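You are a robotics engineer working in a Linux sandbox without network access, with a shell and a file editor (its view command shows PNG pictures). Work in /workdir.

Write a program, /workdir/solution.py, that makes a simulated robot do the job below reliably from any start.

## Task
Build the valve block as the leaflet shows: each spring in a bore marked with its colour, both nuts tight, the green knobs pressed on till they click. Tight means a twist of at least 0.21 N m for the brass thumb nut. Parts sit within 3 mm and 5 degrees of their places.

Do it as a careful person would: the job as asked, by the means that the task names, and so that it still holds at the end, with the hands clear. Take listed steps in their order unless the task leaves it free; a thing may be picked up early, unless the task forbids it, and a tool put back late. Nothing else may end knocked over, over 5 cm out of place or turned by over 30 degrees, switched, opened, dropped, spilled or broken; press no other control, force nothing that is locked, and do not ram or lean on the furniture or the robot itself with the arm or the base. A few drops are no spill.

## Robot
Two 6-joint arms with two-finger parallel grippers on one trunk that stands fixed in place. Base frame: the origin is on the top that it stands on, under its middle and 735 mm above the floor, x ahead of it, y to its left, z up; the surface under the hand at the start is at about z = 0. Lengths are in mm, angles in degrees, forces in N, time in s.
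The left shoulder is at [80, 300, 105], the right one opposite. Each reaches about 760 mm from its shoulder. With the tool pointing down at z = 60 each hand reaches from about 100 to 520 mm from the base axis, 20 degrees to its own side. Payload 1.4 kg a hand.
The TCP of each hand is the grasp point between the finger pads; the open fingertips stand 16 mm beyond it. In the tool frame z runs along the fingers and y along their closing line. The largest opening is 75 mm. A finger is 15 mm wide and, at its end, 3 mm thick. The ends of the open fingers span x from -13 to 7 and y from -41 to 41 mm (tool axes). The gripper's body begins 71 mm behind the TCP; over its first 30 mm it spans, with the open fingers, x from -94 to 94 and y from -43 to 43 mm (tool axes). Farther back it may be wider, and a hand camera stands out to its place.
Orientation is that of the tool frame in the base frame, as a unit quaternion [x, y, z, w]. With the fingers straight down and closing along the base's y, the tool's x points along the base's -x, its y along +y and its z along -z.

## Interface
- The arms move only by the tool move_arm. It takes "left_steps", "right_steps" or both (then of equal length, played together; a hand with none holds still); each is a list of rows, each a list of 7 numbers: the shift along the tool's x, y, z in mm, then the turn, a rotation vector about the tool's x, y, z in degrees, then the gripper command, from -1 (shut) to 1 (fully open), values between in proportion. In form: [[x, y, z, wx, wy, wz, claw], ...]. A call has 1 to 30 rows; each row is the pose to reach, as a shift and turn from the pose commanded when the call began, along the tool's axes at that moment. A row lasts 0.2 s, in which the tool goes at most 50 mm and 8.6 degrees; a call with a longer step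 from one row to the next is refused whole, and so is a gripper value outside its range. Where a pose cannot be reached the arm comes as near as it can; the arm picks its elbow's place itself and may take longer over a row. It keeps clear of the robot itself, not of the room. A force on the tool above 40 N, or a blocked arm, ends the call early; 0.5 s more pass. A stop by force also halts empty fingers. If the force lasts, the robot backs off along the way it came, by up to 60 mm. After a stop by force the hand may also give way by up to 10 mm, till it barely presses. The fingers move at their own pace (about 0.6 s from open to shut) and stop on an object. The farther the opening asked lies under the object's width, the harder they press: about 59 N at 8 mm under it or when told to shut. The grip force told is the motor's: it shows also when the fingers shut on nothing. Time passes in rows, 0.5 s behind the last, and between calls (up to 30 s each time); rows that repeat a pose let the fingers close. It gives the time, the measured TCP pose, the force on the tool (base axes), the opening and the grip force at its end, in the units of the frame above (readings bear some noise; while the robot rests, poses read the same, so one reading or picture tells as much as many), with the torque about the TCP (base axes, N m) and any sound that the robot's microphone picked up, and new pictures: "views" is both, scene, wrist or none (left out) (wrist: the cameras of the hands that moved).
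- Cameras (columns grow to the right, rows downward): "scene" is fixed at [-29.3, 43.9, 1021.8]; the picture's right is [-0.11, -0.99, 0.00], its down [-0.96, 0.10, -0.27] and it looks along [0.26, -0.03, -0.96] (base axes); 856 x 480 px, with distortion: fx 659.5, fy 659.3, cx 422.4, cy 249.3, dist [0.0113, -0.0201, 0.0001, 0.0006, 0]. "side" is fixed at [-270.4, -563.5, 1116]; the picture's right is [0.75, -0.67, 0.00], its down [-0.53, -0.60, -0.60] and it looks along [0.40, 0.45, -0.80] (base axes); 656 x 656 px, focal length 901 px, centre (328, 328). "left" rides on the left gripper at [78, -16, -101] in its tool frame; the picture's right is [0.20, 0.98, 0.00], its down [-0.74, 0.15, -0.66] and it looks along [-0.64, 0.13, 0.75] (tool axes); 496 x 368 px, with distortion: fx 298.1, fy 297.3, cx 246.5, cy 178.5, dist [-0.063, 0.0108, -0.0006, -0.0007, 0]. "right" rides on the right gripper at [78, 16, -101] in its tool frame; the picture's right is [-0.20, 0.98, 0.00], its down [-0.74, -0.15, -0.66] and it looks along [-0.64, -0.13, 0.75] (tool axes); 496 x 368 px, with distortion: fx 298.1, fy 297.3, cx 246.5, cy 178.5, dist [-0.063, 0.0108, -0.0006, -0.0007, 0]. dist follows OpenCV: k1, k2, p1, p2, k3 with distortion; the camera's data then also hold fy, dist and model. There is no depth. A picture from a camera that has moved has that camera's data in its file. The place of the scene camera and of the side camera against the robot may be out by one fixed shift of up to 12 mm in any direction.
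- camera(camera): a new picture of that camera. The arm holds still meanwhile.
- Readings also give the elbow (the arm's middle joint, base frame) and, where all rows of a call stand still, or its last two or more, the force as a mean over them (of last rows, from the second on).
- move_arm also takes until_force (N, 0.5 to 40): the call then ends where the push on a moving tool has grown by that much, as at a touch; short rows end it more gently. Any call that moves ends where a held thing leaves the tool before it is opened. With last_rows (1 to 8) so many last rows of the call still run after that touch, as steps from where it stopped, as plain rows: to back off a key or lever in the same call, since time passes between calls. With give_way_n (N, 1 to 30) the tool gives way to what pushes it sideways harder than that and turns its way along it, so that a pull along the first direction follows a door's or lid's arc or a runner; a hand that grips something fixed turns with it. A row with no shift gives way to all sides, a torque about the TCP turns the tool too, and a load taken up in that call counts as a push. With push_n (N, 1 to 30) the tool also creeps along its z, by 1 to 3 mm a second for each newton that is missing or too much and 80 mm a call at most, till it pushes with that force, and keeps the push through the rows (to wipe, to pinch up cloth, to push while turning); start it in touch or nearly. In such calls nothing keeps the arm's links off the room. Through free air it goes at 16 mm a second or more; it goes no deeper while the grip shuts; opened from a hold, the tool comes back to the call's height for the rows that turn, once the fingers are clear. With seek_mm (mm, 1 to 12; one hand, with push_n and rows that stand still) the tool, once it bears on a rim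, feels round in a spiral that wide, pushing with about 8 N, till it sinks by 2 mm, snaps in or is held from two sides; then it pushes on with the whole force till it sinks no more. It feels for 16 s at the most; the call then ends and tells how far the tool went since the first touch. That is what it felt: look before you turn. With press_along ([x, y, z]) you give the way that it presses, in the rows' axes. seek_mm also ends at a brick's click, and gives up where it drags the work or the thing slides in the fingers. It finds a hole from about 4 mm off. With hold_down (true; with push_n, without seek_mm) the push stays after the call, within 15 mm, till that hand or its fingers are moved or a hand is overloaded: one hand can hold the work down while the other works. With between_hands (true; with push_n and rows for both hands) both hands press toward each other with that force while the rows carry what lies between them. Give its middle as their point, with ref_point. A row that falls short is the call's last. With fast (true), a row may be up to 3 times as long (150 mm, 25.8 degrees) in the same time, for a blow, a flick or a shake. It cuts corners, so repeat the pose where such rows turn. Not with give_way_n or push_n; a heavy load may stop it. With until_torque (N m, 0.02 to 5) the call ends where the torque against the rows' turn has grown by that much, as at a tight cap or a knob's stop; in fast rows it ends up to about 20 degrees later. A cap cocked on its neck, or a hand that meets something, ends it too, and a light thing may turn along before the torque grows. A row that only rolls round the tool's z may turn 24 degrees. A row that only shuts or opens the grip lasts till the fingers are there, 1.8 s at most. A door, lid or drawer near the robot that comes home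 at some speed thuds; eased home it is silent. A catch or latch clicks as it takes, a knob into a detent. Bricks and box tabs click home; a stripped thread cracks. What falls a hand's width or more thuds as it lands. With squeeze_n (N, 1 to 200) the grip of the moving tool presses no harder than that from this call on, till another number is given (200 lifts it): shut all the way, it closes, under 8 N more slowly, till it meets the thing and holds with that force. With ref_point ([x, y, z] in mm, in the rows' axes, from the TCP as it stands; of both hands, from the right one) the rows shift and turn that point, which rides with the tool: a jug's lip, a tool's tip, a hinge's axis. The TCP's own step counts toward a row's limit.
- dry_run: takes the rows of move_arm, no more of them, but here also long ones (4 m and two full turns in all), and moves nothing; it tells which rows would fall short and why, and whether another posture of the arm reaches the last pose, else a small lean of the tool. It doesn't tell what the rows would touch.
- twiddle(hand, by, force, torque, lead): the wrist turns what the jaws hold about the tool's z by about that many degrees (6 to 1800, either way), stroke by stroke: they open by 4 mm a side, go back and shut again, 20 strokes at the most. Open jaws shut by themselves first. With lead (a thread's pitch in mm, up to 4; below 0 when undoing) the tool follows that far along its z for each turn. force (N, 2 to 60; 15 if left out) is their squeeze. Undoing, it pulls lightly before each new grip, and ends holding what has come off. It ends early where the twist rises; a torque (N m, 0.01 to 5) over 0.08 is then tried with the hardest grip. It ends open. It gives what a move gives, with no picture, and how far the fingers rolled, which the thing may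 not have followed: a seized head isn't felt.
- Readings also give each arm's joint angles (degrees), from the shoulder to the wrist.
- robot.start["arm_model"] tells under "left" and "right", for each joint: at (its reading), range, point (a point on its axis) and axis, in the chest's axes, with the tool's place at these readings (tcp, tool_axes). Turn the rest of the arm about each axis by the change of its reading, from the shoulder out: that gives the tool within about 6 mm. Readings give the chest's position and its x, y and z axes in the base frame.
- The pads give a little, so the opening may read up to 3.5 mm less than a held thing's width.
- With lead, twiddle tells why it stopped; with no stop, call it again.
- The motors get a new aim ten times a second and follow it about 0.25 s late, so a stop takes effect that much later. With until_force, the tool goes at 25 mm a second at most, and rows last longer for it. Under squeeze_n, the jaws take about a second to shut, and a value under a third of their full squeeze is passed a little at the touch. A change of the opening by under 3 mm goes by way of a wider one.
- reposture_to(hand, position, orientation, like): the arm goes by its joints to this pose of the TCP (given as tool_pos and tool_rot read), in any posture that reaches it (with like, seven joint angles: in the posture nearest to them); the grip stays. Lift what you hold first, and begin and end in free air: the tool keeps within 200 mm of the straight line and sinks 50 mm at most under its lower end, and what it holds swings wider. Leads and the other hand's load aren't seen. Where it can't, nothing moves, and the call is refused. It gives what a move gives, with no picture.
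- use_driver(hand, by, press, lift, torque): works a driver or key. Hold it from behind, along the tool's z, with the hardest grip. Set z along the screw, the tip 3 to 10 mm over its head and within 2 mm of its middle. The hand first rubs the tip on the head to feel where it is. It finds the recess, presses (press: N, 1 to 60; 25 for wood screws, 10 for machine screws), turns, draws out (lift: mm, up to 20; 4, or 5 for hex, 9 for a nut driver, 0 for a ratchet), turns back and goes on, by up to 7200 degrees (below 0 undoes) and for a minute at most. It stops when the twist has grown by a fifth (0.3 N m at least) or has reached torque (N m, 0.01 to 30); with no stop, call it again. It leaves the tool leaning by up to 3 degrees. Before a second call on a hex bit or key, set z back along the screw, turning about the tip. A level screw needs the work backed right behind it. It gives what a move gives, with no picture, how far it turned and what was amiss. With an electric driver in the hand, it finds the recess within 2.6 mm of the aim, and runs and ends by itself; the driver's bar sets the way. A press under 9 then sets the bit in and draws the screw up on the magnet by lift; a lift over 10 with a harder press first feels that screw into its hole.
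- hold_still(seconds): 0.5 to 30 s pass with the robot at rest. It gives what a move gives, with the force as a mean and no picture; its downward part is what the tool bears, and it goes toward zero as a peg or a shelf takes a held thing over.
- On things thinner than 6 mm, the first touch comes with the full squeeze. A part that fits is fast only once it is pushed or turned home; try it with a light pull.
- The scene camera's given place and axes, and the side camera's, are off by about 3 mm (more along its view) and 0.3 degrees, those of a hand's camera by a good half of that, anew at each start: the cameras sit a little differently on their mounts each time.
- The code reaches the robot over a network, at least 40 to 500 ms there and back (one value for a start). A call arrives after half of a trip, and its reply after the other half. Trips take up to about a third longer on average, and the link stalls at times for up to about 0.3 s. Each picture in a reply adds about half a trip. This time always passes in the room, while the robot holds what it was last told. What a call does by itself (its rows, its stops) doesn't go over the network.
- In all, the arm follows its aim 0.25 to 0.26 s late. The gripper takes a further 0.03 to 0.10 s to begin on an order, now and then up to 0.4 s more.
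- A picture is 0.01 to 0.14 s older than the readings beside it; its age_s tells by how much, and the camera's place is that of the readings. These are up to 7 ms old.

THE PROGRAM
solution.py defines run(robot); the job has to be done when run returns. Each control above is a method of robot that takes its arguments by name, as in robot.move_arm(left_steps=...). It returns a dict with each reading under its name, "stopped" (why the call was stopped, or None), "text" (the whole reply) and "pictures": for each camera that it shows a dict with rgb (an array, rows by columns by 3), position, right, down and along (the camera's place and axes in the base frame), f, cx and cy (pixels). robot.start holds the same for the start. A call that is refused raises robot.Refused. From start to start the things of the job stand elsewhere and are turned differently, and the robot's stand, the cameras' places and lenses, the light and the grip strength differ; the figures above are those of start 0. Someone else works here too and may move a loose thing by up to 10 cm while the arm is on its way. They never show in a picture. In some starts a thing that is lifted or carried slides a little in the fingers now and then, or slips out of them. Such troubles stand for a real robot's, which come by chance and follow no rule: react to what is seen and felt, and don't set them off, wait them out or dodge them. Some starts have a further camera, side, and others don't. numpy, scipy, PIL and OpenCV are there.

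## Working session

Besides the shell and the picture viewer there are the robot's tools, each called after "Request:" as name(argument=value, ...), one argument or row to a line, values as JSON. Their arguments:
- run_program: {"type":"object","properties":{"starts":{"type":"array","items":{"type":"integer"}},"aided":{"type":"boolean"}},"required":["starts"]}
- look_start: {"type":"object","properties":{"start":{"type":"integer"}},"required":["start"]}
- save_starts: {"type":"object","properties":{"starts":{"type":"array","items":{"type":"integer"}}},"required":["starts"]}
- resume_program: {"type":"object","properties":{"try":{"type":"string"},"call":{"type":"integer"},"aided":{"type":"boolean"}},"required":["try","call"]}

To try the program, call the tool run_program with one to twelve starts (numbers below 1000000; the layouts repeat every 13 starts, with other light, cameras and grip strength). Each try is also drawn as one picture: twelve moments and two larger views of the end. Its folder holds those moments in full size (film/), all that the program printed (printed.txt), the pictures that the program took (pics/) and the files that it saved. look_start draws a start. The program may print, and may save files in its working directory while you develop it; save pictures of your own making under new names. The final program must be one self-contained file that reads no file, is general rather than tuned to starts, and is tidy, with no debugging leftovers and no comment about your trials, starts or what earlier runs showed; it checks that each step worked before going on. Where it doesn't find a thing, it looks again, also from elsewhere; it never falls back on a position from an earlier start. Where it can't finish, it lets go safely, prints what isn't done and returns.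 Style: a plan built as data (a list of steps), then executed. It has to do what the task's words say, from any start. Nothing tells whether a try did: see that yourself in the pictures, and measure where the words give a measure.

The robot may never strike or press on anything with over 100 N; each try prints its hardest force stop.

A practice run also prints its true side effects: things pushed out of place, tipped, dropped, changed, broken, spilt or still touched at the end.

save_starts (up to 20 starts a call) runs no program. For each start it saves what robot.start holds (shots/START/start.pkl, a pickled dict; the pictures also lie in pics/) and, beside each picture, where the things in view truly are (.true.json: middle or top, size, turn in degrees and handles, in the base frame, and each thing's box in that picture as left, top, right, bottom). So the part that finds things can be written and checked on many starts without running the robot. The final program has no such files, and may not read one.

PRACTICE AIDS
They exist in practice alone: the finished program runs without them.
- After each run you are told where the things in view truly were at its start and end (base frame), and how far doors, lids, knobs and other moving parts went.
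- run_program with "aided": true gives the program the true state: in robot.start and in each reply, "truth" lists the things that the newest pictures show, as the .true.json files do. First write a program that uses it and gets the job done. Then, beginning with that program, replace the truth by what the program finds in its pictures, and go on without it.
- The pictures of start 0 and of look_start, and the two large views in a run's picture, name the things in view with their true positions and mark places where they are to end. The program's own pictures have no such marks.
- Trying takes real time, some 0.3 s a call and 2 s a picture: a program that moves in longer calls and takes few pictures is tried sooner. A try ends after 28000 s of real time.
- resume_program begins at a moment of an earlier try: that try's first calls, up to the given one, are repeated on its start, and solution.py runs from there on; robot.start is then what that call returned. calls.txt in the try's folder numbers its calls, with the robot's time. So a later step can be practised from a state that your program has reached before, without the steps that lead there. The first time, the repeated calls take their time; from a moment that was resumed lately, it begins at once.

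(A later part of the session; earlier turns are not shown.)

```bash
cd /workdir && cat src/f_calibrate.py src/g_search.py src/h_parts.py
```

```text
# ---------------------------------------------------------------- calibrating the arms on what they see
# An arm's errors: six joint offsets, the shift (3) and tilt (2) of its stand, and the shift and turn of its camera.

JOINT_PLAY = np.radians([0.1, 0.06, 0.06, 0.08, 0.08, 0.25])
ARM_DOUBT = np.r_[np.radians([1.2, 1, 1.2, 4, 2, 4]), 1.5, 2, 1.5, np.radians([0.9, 1.2]), 0.35, 0.35, 0.35, np.radians([0.25] * 3)]
ERRORS = len(ARM_DOUBT)
STANDS_DIFFER = math.radians(0.5)


class Sighting:
    """A thing that stands level, as fitted in one picture; kept in the camera's frame."""

    def __init__(self, view, thing, fit):
        R = np.kron(np.eye(2), view.pose[:3, :3])
        self.view, self.thing, self.seen = view, thing, inv(view.pose) @ fit.pose
        self.doubt = np.linalg.inv(R.T @ fit.info @ R + np.diag([1e-4] * 3 + [0.1] * 3))


def arm_effects(arm, read, point):
    """How a thing at point seems to move with each of the arm's errors."""
    F, points, axes = chain(arm.hand, read + arm.offset)
    R, point, level = F[:3, :3].T, apply(inv(arm.stand), point), np.eye(2, 3)
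    return np.vstack([np.hstack([np.cross(axes, point - points), axes]), np.eye(3, 6), np.hstack([np.cross(level, point), level]),
                      np.hstack([R, 0 * R]), np.hstack([np.cross(R, point - apply(F, arm.mount[:3, 3])), R])]).T


def replace_view(view):
    view.pose = view.arm.pose_at(view.read + view.arm.offset) @ view.arm.mount


def arms_prior(arms):
    """Readings are about right in place, though not in angle, where the hand hangs straight ahead of its shoulder;
    and the two stands lean about alike."""
    W = np.zeros((2 * ERRORS, 2 * ERRORS))
    for k, arm in enumerate(arms.values()):
        home = tool_down(arm_base(arm.hand) + (320, 0, 0), 0.0)
        A = np.eye(ERRORS)
        A[6:9, :11] = arm_effects(arm, inverse(arm.hand, home) - arm.offset, home[:3, 3])[:3, :11]
        W[k * ERRORS:(k + 1) * ERRORS, k * ERRORS:(k + 1) * ERRORS] = A.T * ARM_DOUBT ** -2.0 @ A
    apart = (np.eye(2, 2 * ERRORS, 9) - np.eye(2, 2 * ERRORS, ERRORS + 9)) / STANDS_DIFFER
    W += apart.T @ apart
    return W, -W @ np.concatenate([np.r_[a.offset, gap(frame(), a.stand)[:5], gap(a.first_mount, a.mount)] for a in arms.values()])


def calibrate(arms, sightings):
    """Adjusts the arms' errors and the things' places until all sightings agree."""
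    things = list(dict.fromkeys(s.thing for s in sightings))
    own, size = 2 * ERRORS, 2 * ERRORS + 3 * len(things)
    for turn in range(10):
        H, g = 1e-5 * np.eye(size), np.zeros(size)
        H[:own, :own], g[:own] = arms_prior(arms)
        for s in sightings:
            replace_view(s.view)
            seen, R = s.view.pose @ s.seen, np.kron(np.eye(2), s.view.pose[:3, :3])
            effects = arm_effects(s.view.arm, s.view.read, seen[:3, 3])
            W = np.linalg.inv(R @ s.doubt @ R.T + effects[:, :6] * JOINT_PLAY ** 2 @ effects[:, :6].T
                              + np.diag([0.05] * 3 + [1e-6] * 3))
            miss, J = gap(seen, s.thing.pose), np.zeros((6, size))
            k, n = ERRORS * HANDS.index(s.view.arm.hand), own + 3 * things.index(s.thing)
            J[:, k:k + ERRORS], J[[0, 1, 5], [n, n + 1, n + 2]] = effects, -1
            if turn > 3:
                W = W / (1 + miss @ W @ miss / 12)
            H, g = H + J.T @ W @ J, g + J.T @ W @ miss
        x = np.linalg.solve(H, g)
        for arm, change in zip(arms.values(), x[:own].reshape(2, ERRORS)):
            arm.offset, arm.mount = arm.offset + change[:6], nudge(arm.mount, change[11:])
            arm.stand = nudge(arm.stand, np.r_[change[6:11], 0])
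        for thing, change in zip(things, x[own:].reshape(-1, 3)):
            thing.pose = nudge(thing.pose, np.r_[change[:2], 0, 0, 0, change[2]])
# ---------------------------------------------------------------- searching the bench

class Grid:
    """Cells on the bench between two corners."""

    def __init__(self, low, high, cell):
        self.low, self.cell = np.array(low, float), cell
        self.x, self.y = (np.arange(a, b, cell) for a, b in zip(low, high))
        self.shape = (len(self.x), len(self.y))

    def points(self, z, window=(slice(None), slice(None))):
        return np.stack(np.broadcast_arrays(self.x[window[0], None], self.y[None, window[1]], float(z)), -1)

    def index(self, P):
        return tuple(np.clip(np.round((P[..., k] - self.low[k]) / self.cell), 0, self.shape[k] - 1).astype(int) for k in (0, 1))

    def window(self, view):
        """The cells that a picture may show, no more than 55 degrees from straight below its camera."""
        w, h = view.size
        eye = view.pose[:3, 3]
        corners = view.on_plane(np.array([(0, 0), (w, 0), (0, h), (w, h), (w / 2, 0)], float), 0.0)
        corners = np.clip(np.vstack([corners, eye]), eye - 1.43 * eye[2], eye + 1.43 * eye[2])
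        return tuple(slice(a, b + 1) for a, b in zip(self.index(corners.min(0)), self.index(corners.max(0))))


class Plane:
    """A picture laid onto a level plane, for taking means over rings."""

    def __init__(self, view, grid, window, z):
        self.view, self.grid, self.window, self.z = view, grid, window, z
        rows, columns = (w.stop - w.start for w in window)
        x, y = (grid.low[k] + grid.cell * (window[k].start + 4 * np.arange(-(-n // 4)) + 1.5) for k, n in enumerate((rows, columns)))
        coarse = view.project(np.stack(np.broadcast_arrays(x[:, None], y, float(z)), -1)).astype(np.float32)
        self.uv = cv2.resize(coarse, None, fx=4, fy=4, interpolation=cv2.INTER_LINEAR)[:rows, :columns]
        self.seen, self.laid = self.lay(view.free), {}

    def at(self, z):
        return Plane(self.view, self.grid, self.window, z)

    def lay(self, image):
        return cv2.remap(image, self.uv, None, cv2.INTER_LINEAR)

    def mean(self, channel, inner, outer, power=1):
        """The mean of a channel over a ring about each cell; what the picture does not show counts as usual."""
        if channel not in self.laid:
            image = self.view.channel(channel)
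            self.laid[channel] = np.where(self.seen > 0.9, self.lay(image), np.median(image[:180:6, ::6]))
        r = np.arange(-int(outer / self.grid.cell), int(outer / self.grid.cell) + 1) * self.grid.cell
        r = np.hypot(r[:, None], r)
        kernel = np.clip(np.minimum(r - inner + 3 * (inner == 0), outer - r) / self.grid.cell + 0.5, 0, 1)
        return cv2.filter2D(self.laid[channel] ** power, -1, (kernel / kernel.sum()).astype(np.float32))

    def scatter(self, channel, inner, outer):
        return np.sqrt(np.maximum(self.mean(channel, inner, outer, 2) - self.mean(channel, inner, outer) ** 2, 0))


def least(*terms):
    return np.clip(np.minimum.reduce(terms), 0, 1)


def liner_score(top):
    rim, warmth = top.mean("sheen", 8.5, 11), top.mean("warmth", 8.5, 11)
    return least((rim - top.mean("sheen", 0, 6)) / 25, (rim - top.mean("sheen", 14, 17)) / 12,
                 (top.mean("warmth", 14, 17) - warmth) / 22, (26 - warmth) / 10)


def knob_score(top):
    green, around = top.mean("greenness", 0, 8), top.mean("greenness", 16, 20)
    return least(green / 0.1, (green - around) / 0.15, 2 - 3 * top.scatter("greenness", 0, 8) / np.maximum(green, 1e-3))


def nut_score(top):
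    brass = top.mean("brassness", 6, 10.5)
    return least((brass - top.mean("brassness", 17, 20)) / 0.12, 2 - 5 * top.scatter("brassness", 6, 10.5) / np.maximum(brass, 1e-3),
                 2 - top.scatter("brassness", 17, 20) / 0.03)


def spring_score(top, channel, level):
    middle = top.at(top.z - 6)
    colour, around = middle.mean(channel, 0, 6), middle.mean(channel, 14, 18)
    return least((colour - level) / 0.1, (colour - around) / 0.15, 2 - middle.scatter(channel, 14, 18) / 0.05)


def spool_score(top):
    planes = [top.at(top.z - drop) for drop in (4, 20, 36)]
    return least(*[(plane.mean("brassness", 0, 3) - 0.11) / 0.06 for plane in planes],
                 (top.at(top.z - 48).mean("cork", 11, 16) + planes[0].mean("wood", 9, 14)) / 0.4)


def mosaic(views, grid, z, channel):
    """Per cell: the sum of a channel over the pictures, and how many of them show the cell."""
    total, count = np.zeros(grid.shape, np.float32), np.zeros(grid.shape, np.float32)
    for view in views:
        window = grid.window(view)
        plane = Plane(view, grid, window, z)
        total[window] += plane.lay(view.channel(channel)) * plane.seen
        count[window] += plane.seen
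    return total, count


def search_plate(image, grid, likely):
    """The best of the likely places for a plate's shape in a map of its colour: a list of (score, x, y, yaw)."""
    r = np.arange(-int(135 / grid.cell), int(135 / grid.cell) + 1) * grid.cell
    best, yaws = np.zeros(grid.shape, np.float32), np.zeros(grid.shape)
    for yaw in np.radians(np.arange(0, 180, 3)):
        along = np.abs(r[:, None] * math.cos(yaw) + r * math.sin(yaw))
        across = np.abs(r * math.cos(yaw) - r[:, None] * math.sin(yaw))
        inside = (along < HALF_LENGTH - 2) & (across < HALF_WIDTH - 2) & ((across > 12) | (along > 70))
        around = (along < HALF_LENGTH + 14) & (across < HALF_WIDTH + 14) & ((along > HALF_LENGTH + 4) | (across > HALF_WIDTH + 4))
        score = cv2.filter2D(image, -1, (inside / inside.sum() - 1.5 * around / around.sum()).astype(np.float32),
                             borderType=cv2.BORDER_REPLICATE)
        yaws[score > best] = yaw
        best = np.maximum(best, score)
    return [(score, x, y, yaws[grid.index(np.array([x, y]))]) for score, x, y in peaks(best * likely, grid, 70.0, 0.12)[:5]]


def peaks(image, grid, apart, lowest):
    """The highest places of a map, so far apart: a list of (height, x, y)."""
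    found, image = [], image.copy()
    while image.max() > lowest and len(found) < 20:
        i, j = np.unravel_index(image.argmax(), grid.shape)
        found.append((float(image[i, j]), grid.x[i], grid.y[j]))
        cv2.circle(image, (int(j), int(i)), int(apart / grid.cell), 0, -1)
    return found


def search(views, grid, z, score, radius):
    """Where the pictures agree that a thing's top is, on the plane z: a list of (score, x, y), best first."""
    total, count = np.zeros(grid.shape, np.float32), np.zeros(grid.shape, np.float32)
    for view in views:
        window = grid.window(view)
        if min(w.stop - w.start for w in window) < 10:
            continue
        plane = Plane(view, grid, window, z)
        seen = cv2.erode(plane.seen, np.ones((int(1.6 * radius / grid.cell) | 1,) * 2)) > 0.99
        value = score(plane) * seen
        total[window] += (0.9 * cv2.dilate(value, np.ones((int(5 / grid.cell) | 1,) * 2)) + 0.1 * value) * seen
        count[window] += seen
    return peaks(cv2.GaussianBlur(total / (count + 0.3), (0, 0), 1.5 / grid.cell), grid, max(1.6 * radius, 15), 0.15)
# ---------------------------------------------------------------- the parts
# A part's frame lies in the middle of its foot, z up.

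LINER_TOP, STEM_TOP = 2.0, 39.5


def liner_crown(eye):
    return Outline().circle((0, 0, 42.2), 7.95, 24, "light", 1)


def liner_outline(eye):
    front = ring(40)[ring(40) @ unit(eye * (1, 1, 0)) > 0.3]
    outline = liner_crown(eye).circle((0, 0, 42.2), 12.25, 30, "warmth", 1)
    for z in (6.0, 22.0, 38.0):
        outline.add(12.5 * front + z * UP, UP, "light", DARK_LINE, front)
    return outline


def spool_crown(eye):
    return Outline().cylinder(eye, 39, 62.2, 3.6, "brass", ends=(False, True))


def spool_outline(eye):
    return Outline().cylinder(eye, 30, 62.2, 3.6, "brass", ends=(False, True))


def whole_spool_outline(eye):
    return spool_outline(eye).cylinder(eye, 0.8, 24.5, 7.4, "brass", ends=(True, False))


def gasket_outline(eye):
    outline = plate_edges(Outline(), 1.5, "red", -1)
    for x in BORES:
        outline.circle((x, 0, 1.5), 13.3, 24, "red", 1)
    for x in STUDS:
        outline.circle((x, 0, 1.5), 4.6, 12, "red", 1)
    return outline


def cover_crown(eye):
    return plate_edges(Outline(), 12.0, "sheen", -1)


def cover_outline(eye):
    outline = cover_crown(eye)
    for x in (*BORES, *STUDS):
        outline.circle((x, 0, 12.0), 5.9, 14, "light", 0)
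    return outline


def nut_outline(eye):
    return Outline().cylinder(eye, 7, 15.5, 13.3, "brass")


def knob_outline(eye):
    return Outline().cylinder(eye, 0.3, 13.2, 10.75, "green")


class Kind:
    """A kind of part.
    steps: (height of the top, radius) of each round section; a plate has none.
    rests: the heights at which its foot may wait. look: what it is searched by.
    outline, whole, crown: its edges as they show where it waits, in the hand, and once it is fitted.
    tips, squeeze: how far above its foot the fingertips hold it, and how hard.
    mouth, depths, home: the heights of its foot above the body's top where it meets its seat, where its way down is
    checked, the last being where it is let go, and where it ends."""

    def __init__(self, name, height, weight, steps, rests, look, outline, tips, squeeze, mouth, depths, home,
                 whole=None, crown=None):
        self.name, self.height, self.weight, self.steps, self.rests, self.look = name, height, weight, steps, rests, look
        self.outline, self.whole, self.crown = outline, whole or outline, crown or outline
        self.tips, self.squeeze = tips, squeeze
        self.mouth, self.depths, self.release, self.home = mouth, depths, depths[-1], home
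        self.radius = max(r for _, r in steps) if steps else HALF_WIDTH
        self.width = 2 * steps[-1][1] if steps else 2 * HALF_WIDTH


def spring_kind(colour, level):
    return Kind(colour + " spring", 18.0, 0.0, [(18.0, 7.0)], (RACK_HEIGHT, 0.0), lambda top: spring_score(top, colour + "ness", level),
                lambda eye: Outline().cylinder(eye, 0.5, 16, 6.85, colour),
                tips=11.0, squeeze=35.0, mouth=LINER_TOP, depths=(-7.0,), home=-42.0)


RACK_HEIGHT, REST_HEIGHT = 20.0, 14.0
KINDS = {kind.name: kind for kind in (
    Kind("liner", 44.0, 0.8, [(44.0, 12.5)], (0.0,), liner_score, liner_outline, crown=liner_crown,
         tips=28.0, squeeze=50.0, mouth=0.0, depths=(-8.0, -22.0), home=-42.0),
    spring_kind("red", 0.15),
    spring_kind("blue", 0.0),
    Kind("spool", 63.0, 0.4, [(25.0, 7.5), (63.0, 3.5)], (5.0, 0.0), spool_score, spool_outline, whole=whole_spool_outline,
         crown=spool_crown, tips=40.0, squeeze=40.0, mouth=LINER_TOP, depths=(-6.0, -22.0), home=-23.5),
    Kind("gasket", 2.0, 0.3, None, (REST_HEIGHT, 0.0), "orange", gasket_outline,
         tips=-2.5, squeeze=25.0, mouth=STUD_HEIGHT, depths=(24.0, 14.0, 3.5), home=0.0),
    Kind("cover", 12.0, 3.6, None, (0.0, REST_HEIGHT + 2), "steel", cover_outline, crown=cover_crown,
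         tips=2.5, squeeze=60.0, mouth=STEM_TOP, depths=(32.0, 24.0, 13.0, 2.5), home=2.0),
    Kind("nut", 16.0, 0.5, [(16.0, 13.4)], (0.0,), lambda top: nut_score(top.at(top.z - 2)), nut_outline,
         tips=6.0, squeeze=40.0, mouth=STUD_HEIGHT, depths=(24.0, 20.0), home=20.3),
    Kind("knob", 15.0, 0.1, [(15.0, 11.0)], (0.0,), lambda top: knob_score(top.at(top.z - 6)), knob_outline,
         tips=3.0, squeeze=50.0, mouth=STEM_TOP, depths=(34.0,), home=30.0))}


class Part:
    """score: how sure it is that this is such a part; seat: its pose in the body's frame once it is fitted."""

    def __init__(self, kind, pose, score=1.0):
        self.kind, self.pose, self.score, self.weight = kind, pose, score, kind.weight
        self.seat = None

    @property
    def middle(self):
        return apply(self.pose, (0, 0, self.kind.height / 2))

    def solids(self):
        if not self.kind.steps:
            return [solid(self.pose @ shift(z=self.kind.height / 2), HALF_LENGTH, HALF_WIDTH, self.kind.height / 2)]
        return [solid(self.pose @ shift(z=top / 2), 0, 0, top / 2, radius) for top, radius in self.kind.steps]

    def balls(self):
        """Points on its skin, in its own frame, as balls of no size."""
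        if self.kind.steps:
            points = np.vstack([ring(8) * radius + (0, 0, z) for top, radius in self.kind.steps for z in (0, top / 2, top)])
        else:
            points = np.array([(x, y, z) for x in np.linspace(-HALF_LENGTH, HALF_LENGTH, 25)
                               for y in (-HALF_WIDTH, 0, HALF_WIDTH) for z in (0, self.kind.height)])
        return np.c_[points, np.zeros(len(points))]

    def lies_on(self, plate):
        local = apply(inv(plate.pose) @ self.pose, self.balls()[:, :3])
        over = (np.abs(local[:, :2]) < (HALF_LENGTH + 2, HALF_WIDTH + 2)).all(1)
        return bool(over.any()) and local[over, 2].mean() > plate.kind.height / 2


class Body:
    """The valve body, and the colour that each bore is marked with."""

    def __init__(self, pose, colours):
        self.pose, self.colours = pose, colours

    def solids(self):
        return [solid(self.pose @ shift(z=-BODY_HEIGHT / 2), HALF_LENGTH, HALF_WIDTH + 3, BODY_HEIGHT / 2)] + [
            solid(self.pose @ shift(x, 0, STUD_HEIGHT / 2), 0, 0, STUD_HEIGHT / 2, 4.0) for x in STUDS]


def fit_plate(kind, views, guess):
    """A plate near that pose as the pictures have it: lying flat, unless it is clearly propped up."""
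    def at(z, pitch=0.0, roll=0.0):
        return frame(rot_z(yaw_of(guess)) @ rot_y(pitch) @ rot_x(roll), (*guess[:2, 3], z))

    def best(starts, spread):
        return max((fit_outline(views, kind.outline, start, spread, reaches) for start in starts
                    for reaches in ((10, 7, 4, 2.5, 2), (5, 3.5, 2.5, 2))), key=lambda fit: fit.count)

    flat = best([at(z) for z in kind.rests], (15, 15, 1, 0.002, 0.002, 0.1))
    free = best([guess, at(18, 0.15), at(18, -0.15), at(10, 0, 0.3), at(10, 0, -0.3)], (15, 15, 10, 0.15, 0.15, 0.1))
    return flat if flat.count > 0.9 * free.count else free
```

```bash
cd /workdir && cat src/i_bench.py src/j_survey.py
```

```text
# ---------------------------------------------------------------- the bench, and ways across it

BENCH = ((-130.0, -900.0), (720.0, 900.0))
STRANGER_HEIGHT = 55.0
ARM_PLATES = [solid(shift(*arm_base(hand)[:2], 2), 37, 102, 2) for hand in HANDS]


def disc(radius, cell):
    return cv2.getStructuringElement(cv2.MORPH_ELLIPSE, (2 * int(round(radius / cell)) + 1,) * 2)


def from_feet(point):
    return min(norm((point - arm_base(hand))[:2]) for hand in HANDS)


def distance_field(height, cell, levels=66):
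    """For each cell and level above a height map, the distance from it."""
    layers = []
    for level in range(levels):
        layers.append(cv2.distanceTransform(((level + 0.5) * cell > height).astype(np.uint8), cv2.DIST_L2, 0).clip(0, 1e3) ** 2)
    field = [functools.reduce(np.minimum, (layers[low] + (level - low) ** 2 for low in range(level + 1))) for level in range(levels)]
    return (np.sqrt(np.dstack(field)) - 0.5) * np.float32(cell)


class Bench:
    """What is known to stand on the bench: the body, the parts, and a height map of everything else."""

    def __init__(self, arms):
        self.arms, self.body, self.parts = arms, None, []
        self.grid = Grid(*BENCH, 5.0)
        self.bare = self.cork = self.height = self.field = None

    def usable_arms(self):
        return [arm for arm in self.arms.values() if arm.calibrated]

    def other(self, arm):
        return next(other for other in self.arms.values() if other is not arm)

    def loose(self, name=None):
        return [part for part in self.parts if part.seat is None and name in (None, part.kind.name)]

    def fitted(self, name=None, x=None):
        return [part for part in self.parts if part.seat is not None and name in (None, part.kind.name) and x in (None, part.seat[0, 3])]

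    def assembly(self, eye, skip=None):
        """The outline of the body and of what shows of the parts in it."""
        outline = body_outline(self.body.colours, bool(self.fitted("gasket")))
        for part in self.fitted():
            name, x = part.kind.name, part.seat[0, 3]
            hidden = self.fitted("knob", x) if name == "spool" else self.fitted("cover") if name == "gasket" else False
            if part is not skip and not hidden and name in ("spool", "gasket", "cover", "knob"):
                outline.join(part.kind.crown(apply(inv(part.seat), eye)), part.seat)
        return outline

    def map_surfaces(self, views):
        """Marks the bench's bare wood, and the cork of the racks and rests on it."""
        wood = (mosaic(views, self.grid, 0.0, "wood")[0] > 0.7).astype(np.uint8)
        _, labels, stats, _ = cv2.connectedComponentsWithStats(cv2.erode(wood, np.ones((3, 3))), connectivity=4)
        self.bare = (cv2.dilate((labels == 1 + stats[1:, 4].argmax()).astype(np.uint8), np.ones((7, 7))) & wood) > 0
        cork, count = mosaic(views, self.grid, 16.0, "cork")
        cork = cv2.morphologyEx((cork > 0.5 * count + 0.01).astype(np.uint8), cv2.MORPH_CLOSE, disc(10, self.grid.cell))
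        self.cork = (cork > 0) & ~self.bare & (cv2.dilate(self.bare.astype(np.uint8), disc(55, self.grid.cell)) > 0)

    def share_round(self, surface, x, y, radius):
        """The share of a circle that lies on that surface."""
        return float(surface[self.grid.index((x, y, 0) + radius * ring(32))].mean())

    def chart(self):
        """Whatever is neither bare wood nor a known thing gets a height: racks are low, small strangers taller,
        and the large ones, leaflets among them, rise from their edge as steeply as a leaflet leans."""
        grid, cork = self.grid, self.cork.copy()
        known = self.from_footprints() < 13
        strange = ~self.bare & ~known & (cv2.dilate(cork.astype(np.uint8), disc(10, grid.cell)) == 0)
        strange = ndimage.binary_opening(strange, np.ones((2, 2))).astype(np.uint8)
        _, labels, stats, _ = cv2.connectedComponentsWithStats(strange)
        depth = (cv2.distanceTransform(strange, cv2.DIST_L2, 5) - 0.5) * grid.cell
        slope = np.minimum(1.9 * depth + 3, np.where(grid.x[:, None] > 380, 290, 110))
        height = np.where(stats[labels, 4] * grid.cell ** 2 > 200 ** 2, slope, STRANGER_HEIGHT) * strange
        for plate in self.loose("gasket") + self.loose("cover"):
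            along, across, _ = np.abs(apply(inv(plate.pose), grid.points(plate.pose[2, 3]))).transpose(2, 0, 1)
            cork &= (along > HALF_LENGTH + 5) | (across > HALF_WIDTH + 5)
            cork &= (along > 58) | (across > 52) | (plate.kind.name == "cover")
        rack = cv2.morphologyEx(cork.astype(np.uint8), cv2.MORPH_OPEN, disc(25, grid.cell))
        cork = cork * np.where(cv2.dilate(rack, disc(15, grid.cell)), RACK_HEIGHT, REST_HEIGHT)
        self.height = np.maximum(height, cork)
        self.field = distance_field(self.height, grid.cell)

    def from_footprints(self):
        """For each cell, how far it is from under the nearest known thing."""
        cells, nearest = self.grid.points(0.0).reshape(-1, 3), np.inf
        for s in MAST[:1] + ARM_PLATES + [s for thing in [self.body] + self.parts for s in thing.solids()]:
            level = solid(frame(rot_z(math.atan2(s[3], s[0])), s[9:12]), s[12], s[13], 50, s[15])
            nearest = np.minimum(nearest, distances(cells + s[11] * UP, [level, s]))
        return nearest.reshape(self.grid.shape)

    def free_places(self, part):
        """Level poses on bare wood with room all round a part, nearest to the body first."""
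        free, skin = self.bare & (self.from_footprints() > 0), part.balls()[:, :3]
        room = cv2.distanceTransform(free.astype(np.uint8), cv2.DIST_L2, 5) * self.grid.cell
        spots = [spot for spot in self.grid.points(0.0)[::4, ::4][room[::4, ::4] > 40] if from_feet(spot) > 130]
        spots.sort(key=lambda spot: norm(spot - self.body.pose[:3, 3]))
        places = [frame(rot_z(yaw), spot) for spot in spots for yaw in ((0.0,) if part.kind.steps else np.arange(6) * math.pi / 6)]
        return [place for place in places if room[self.grid.index(apply(place, skin))].min() > 20]

    def obstacles(self, arm, skip=(), alone=False):
        """Everything solid; with alone, of the other arm only its foot."""
        other = self.other(arm)
        things = [t for t in [self.body] + self.parts if t is not None and t not in skip and t is not arm.held]
        return np.array(MAST + ARM_PLATES + arm_solids(other.hand, other.q)[:1 if alone else None]
                        + [s for t in things for s in t.solids()])

    def from_strangers(self, points):
        if self.field is None:
            return points[:, 2] - 80.0
        cells = np.c_[points[:, :2] - self.grid.low, points[:, 2] - self.grid.cell / 2] / self.grid.cell
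        above = np.maximum(points[:, 2] - self.field.shape[2] * self.grid.cell, 0)
        return ndimage.map_coordinates(self.field, cells.T, order=1, mode="nearest") + above

    def room(self, arm, q, balls, obstacles):
        """How far the arm at q, with these balls for its hand and load, stays from everything but the bare bench."""
        F, links = arm.pose_at(q), link_balls(arm.hand, q)
        P = np.vstack([apply(F, balls[:, :3]), apply(arm.stand, links[:, :3])])
        radius = np.r_[balls[:, 3], links[:, 3]]
        if (P[:, 2] - radius).min() < 0.4:
            return -1.0
        return float(min((np.minimum(distances(P, obstacles), self.from_strangers(P)) - radius).min(), self.own_room(arm, q, balls)))

    def own_room(self, arm, q, balls):
        """How far the hand stays from the robot, which goes by its readings, and from where it was stopped before."""
        read, other = q - arm.offset, self.other(arm)
        solids = own_solids(arm.hand, read) + foot_solids(other.hand, other.read)
        room = (distances(apply(forward(arm.hand, read), balls[:, :3]), solids) - balls[:, 3]).min()
        return min([room - 2] + [60 * norm(read - barred) - 4 for barred in arm.barred])

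    def way(self, arm, goal, margin=18.0):
        """Joint angles along a free way to the posture goal, or None. It starts and ends straight up and down."""
        balls, obstacles = arm.balls(), self.obstacles(arm)

        def room(q):
            return min(self.room(arm, q, balls, obstacles), (apply(arm.pose_at(q), balls[:, :3])[:, 2] - balls[:, 3]).min() - 25)

        def climb(q):
            rungs, F = [q], arm.pose_at(q)
            while room(rungs[-1]) < margin and len(rungs) < 7:
                higher = arm.lifted(F, 15.0 * len(rungs))
                if higher is None or room(higher) < room(rungs[-1]) - 3:
                    break
                rungs.append(higher)
            return rungs

        def free(a, b):
            return all(room(q) >= min(margin, *[end - 2 + 0.15 * norm(gap(arm.pose_at(q), F) * (1, 1, 1, 80, 80, 80)) for end, F in ends])
                       for q in arm.sweep(b, a, 0.5))

        def raised(q, by):
            tucked = np.r_[q[0], np.radians([-30, 20, 84]), q[4:]]
            q = q + by * np.radians([0, -10, -6, 0, 0, 0]) if by < 3 else tucked
            return np.clip(q, JOINT_LOW + arm.offset + 0.04, JOINT_HIGH + arm.offset - 0.04)

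        up, down = climb(arm.q), climb(goal)
        a, b = up[-1], down[-1]
        ends = [(room(q), arm.pose_at(q)) for q in (a, b)]
        routes = [[], [raised((a + b) / 2, 1)], [raised(a, 1), raised(b, 1)], [raised(a, 2), raised(b, 2)],
                  [raised(a, 1), raised(a, 3), raised(b, 3), raised(b, 1)]]
        chance = np.random.default_rng(0)
        for k in range(200):
            pair = [raised(q + chance.normal(0, (0.25, 0.2, 0.2, 0.2, 0.3, 0.7)), chance.uniform(0, 3.5)) for q in (a, b)]
            routes.append([pair[:1], pair[1:], pair][k % 3])
        for vias in routes:
            stops = [a] + vias + [b]
            if all(room(q) > margin for q in vias) and all(map(free, stops, stops[1:])):
                return up[1:] + [q for p, r in zip(stops, stops[1:]) for q in arm.sweep(r, p)] + down[::-1]
        return None

    def viewpoints(self, arm, target, ranges, pitches=(0, 15, 30), margin=25.0):
        """Free postures from which the hand's camera has a clear sight of target, a little ahead of the fingers."""
        balls, obstacles, found = arm.balls(), self.obstacles(arm), []
        eye = arm.mount[:3, 3]
        ray = unit(np.array([0.0, 0.0, 55.0]) - eye)
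        for reach in ranges:
            for pitch in np.radians(pitches):
                for yaw in np.radians(np.arange(0, 360, 15)):
                    F = tool_down((0, 0, 0), yaw, pitch)
                    F[:3, 3] = target - apply(F, eye + reach * ray)
                    q = arm.solve(F, 0.05)
                    if q is not None and self.room(arm, q, balls, obstacles) > margin:
                        sight = target + np.outer(np.arange(45, reach, 12), unit(apply(F, eye) - target))
                        if distances(sight, obstacles).min() > 3:
                            found.append(q)
        return found
# ---------------------------------------------------------------- looking round

# Postures of the left arm in degrees, without its first joint; the right arm's are their mirror images.
WIDE, OUTWARD = (-2, 0, 82, -35, 105), (-8, 2, 84, 0, 0)
TUCKED, TUCKED_BACK = (-34, 26, 82, -36, 105), (-34, 26, 82, 36, -105)
PARKED = (100, (-5, 8, 80, 0, 0))
ROUND = ([(turn, WIDE) for turn in (100, 70, 40, 10, -20, -45, -68)] + [(turn, OUTWARD) for turn in (-50, -15, 20, 55)]
         + [(turn, TUCKED) for turn in (-78, -45, -10, 30, 70, 115)] + [(turn, TUCKED_BACK) for turn in (15, 50, 85)])


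def posture(arm, turn, rest):
    s = SIDE[arm.hand]
    return np.radians(np.array([turn, *rest]) * (s, 1, 1, 1, s, s)) + arm.offset


class Scout:
    """Finds the body and the parts with the hands' cameras, and calibrates the arms on them."""

    def __init__(self, bench):
        self.bench, self.arms = bench, bench.arms
        self.views, self.sightings, self.ruled_out = [], [], []

    def go(self, arm, goal, look=False):
        if goal is None:
            raise Trouble("the %s arm cannot reach its goal" % arm.hand)
        other = self.bench.other(arm)
        if np.abs(other.q - posture(other, *PARKED))[:3].max() > 0.35:
            self.park(other)
        return arm.follow(self.bench.way(arm, goal), look=look)

    def park(self, arm):
        arm.follow(self.bench.way(arm, posture(arm, *PARKED)))

    def stand_back(self):
        """From the starting pose, up and round to the side."""
        for arm in self.arms.values():
            arm.opening = 2.0
            arm.follow(arm.sweep(np.r_[arm.q[0], posture(arm, *PARKED)[1:]]) + arm.sweep(posture(arm, *PARKED), np.r_[arm.q[0], posture(arm, *PARKED)[1:]]))

    def look_round(self, turned=0.0):
        """Each hand in turn passes high over its half of the bench."""
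        self.views = []
        for arm in self.arms.values():
            arm.opening = 2.0
            self.views += [arm.follow(arm.sweep(posture(arm, turn + turned, rest)), look=True) for turn, rest in ROUND]
            arm.follow(arm.sweep(posture(arm, *PARKED)))

    def survey(self):
        self.stand_back()
        for turned in (0.0, 12.0, 6.0):
            self.look_round(turned)
            if sum(map(self.note_body, self.views)):
                break
        else:
            raise Trouble("the valve body is nowhere to be seen")
        self.adjust()
        self.take_stock()
        for arm in self.arms.values():
            self.study_body(arm)
            self.adjust()
        self.take_stock()

    def survey_again(self, turned):
        for arm in self.arms.values():
            self.park(arm)
        self.look_round(turned)
        self.take_stock()

    def note_body(self, view):
        """Searches a picture for the body, without help from earlier ones."""
        found = search_body(view)
        if found:
            fit, colours = found
            if self.bench.body is None:
                self.bench.body = Body(frame(rot_z(yaw_of(fit.pose)), (*fit.pose[:2, 3], BODY_HEIGHT)), colours)
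            if fit.pose[:3, 0] @ self.bench.body.pose[:3, 0] < 0:
                fit.pose = fit.pose @ frame(rot_z(math.pi))
            self.sightings.append(Sighting(view, self.bench.body, fit))
            view.arm.calibrated = True
        return bool(found)

    def trusted_views(self):
        return [view for view in self.views if view.arm.calibrated]

    def adjust(self):
        """Calibrates, fits the body anew in every picture that shows enough of it, and calibrates again."""
        body = self.bench.body
        calibrate(self.arms, self.sightings)
        views = self.trusted_views()
        self.sightings = [s for s in self.sightings if s.thing is not body]
        for view in views:
            replace_view(view)
            fit = fit_outline(view, body_outline(body.colours), body.pose, (8, 8, 8, 0.03, 0.03, 0.03))
            if fit.count > 50 and fit.share > 0.6:
                self.sightings.append(Sighting(view, body, fit))
        calibrate(self.arms, self.sightings)
        for view in self.views:
            replace_view(view)

    def take_stock(self):
        """Lists the loose parts anew and charts the bench."""
        bench, views = self.bench, self.trusted_views()
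        bench.map_surfaces(views)
        bench.parts = bench.fitted()
        for kind in KINDS.values():
            bench.parts += self.find_round(kind, views) if kind.steps else self.find_plate(kind, views)
        bench.chart()

    def find_round(self, kind, views):
        bench, found = self.bench, []
        for rest in kind.rests:
            for score, x, y in search(views, Grid(*BENCH, 2.0), rest + kind.height, kind.look, kind.radius):
                borne = bench.share_round(bench.cork if rest else bench.bare, x, y, kind.radius + 10) > 0.3
                apart = distances(np.array([(x, y, 25.0)]), bench.body.solids())[0] > kind.radius - 3
                apart &= all(norm(other.pose[:2, 3] - (x, y)) > 21 for other in found)
                if score > 0.35 and borne and apart and bench.share_round(bench.bare, x, y, 110) > 0.15:
                    doubts = (rest != kind.rests[0]) + sum(p.kind is kind and norm(p.pose[:2, 3] - (x, y)) < 10 for p in self.ruled_out)
                    found.append(Part(kind, shift(x, y, rest), score * 0.4 ** doubts))
        return found

    def rule_out(self, part):
        self.ruled_out.append(part)

    def find_plate(self, kind, views):
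        if self.bench.fitted(kind.name):
            return []
        grid = Grid(*BENCH, 4.0)
        total, count = mosaic(views, grid, 16.0, kind.look)
        cells = grid.points(25.0)
        likely = cv2.dilate(self.bench.bare.astype(np.uint8), disc(45, self.bench.grid.cell))[self.bench.grid.index(cells)]
        total[distances(cells.reshape(-1, 3), self.bench.body.solids()).reshape(grid.shape) < 5] = 0
        for _, x, y, yaw in search_plate(total / (count + 1e-3), grid, likely):
            place = np.array([x, y, 10.0])
            near = sorted((v for v in views if v.sees(v.project(place))), key=lambda v: norm(v.pose[:3, 3] - place))[:6]
            fit = fit_plate(kind, near, frame(rot_z(yaw), place)) if near else None
            if fit and fit.share > 0.45:
                return [Part(kind, fit.pose)]
        return []

    def close_looks(self, target, count=2):
        """Pictures of a place from nearby, from sides as far apart as can be had."""
        arms = sorted(self.bench.usable_arms(), key=lambda arm: norm(arm_base(arm.hand) - target))
        for arm, reach in itertools.product(arms, (220, 300)):
            arm.opening = 2.0
            choice = self.bench.viewpoints(arm, target, (reach,), (0, 15, 30))
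            if choice:
                eyes = np.array([(arm.pose_at(q) @ arm.mount)[:3, 3] for q in choice])
                chosen = [int(np.argmax(np.linalg.norm(eyes - eyes.mean(0), axis=1)))]
                while len(chosen) < count:
                    chosen.append(int(np.argmax(np.linalg.norm(eyes[:, None] - eyes[chosen], axis=2).min(1))))
                return [self.go(arm, choice[k], look=True) for k in chosen]
        raise Trouble("no hand can look at that place")

    def examine(self, plate):
        """Finds how a plate lies from close by."""
        fit = fit_plate(plate.kind, self.close_looks(plate.middle), plate.pose)
        print("  examine", plate.kind.name, round(fit.share, 2), fit.pose[:3, 3], np.degrees([yaw_of(fit.pose), *np.arcsin(fit.pose[2, :2])]))  #dev
        if fit.share < 0.45 or norm((fit.pose - plate.pose)[:2, 3]) > 15:
            raise Trouble("the %s is not where it was" % plate.kind.name)
        plate.pose = fit.pose

    def study_body(self, arm, count=6):
        """Close looks at the body from postures as unlike each other as can be had."""
        target = self.bench.body.pose[:3, 3]
        for ranges in ((210,), (300,), (400,), (480,)):
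            choice = self.bench.viewpoints(arm, target, ranges, (0, 15, 30), 40.0)
            if len(choice) >= 3:
                break
        chosen = []
        while choice and len(chosen) < count:
            apart = [min([norm((q - p) * (2, 2, 2, 2, 2, 1)) for p in chosen] or [abs(q[5])]) for q in choice]
            chosen.append(choice.pop(int(np.argmax(apart))))
        for q in sorted(chosen, key=lambda q: -q[5] * SIDE[arm.hand]):
            self.views.append(self.go(arm, q, look=True))
            self.note_body(self.views[-1])
```

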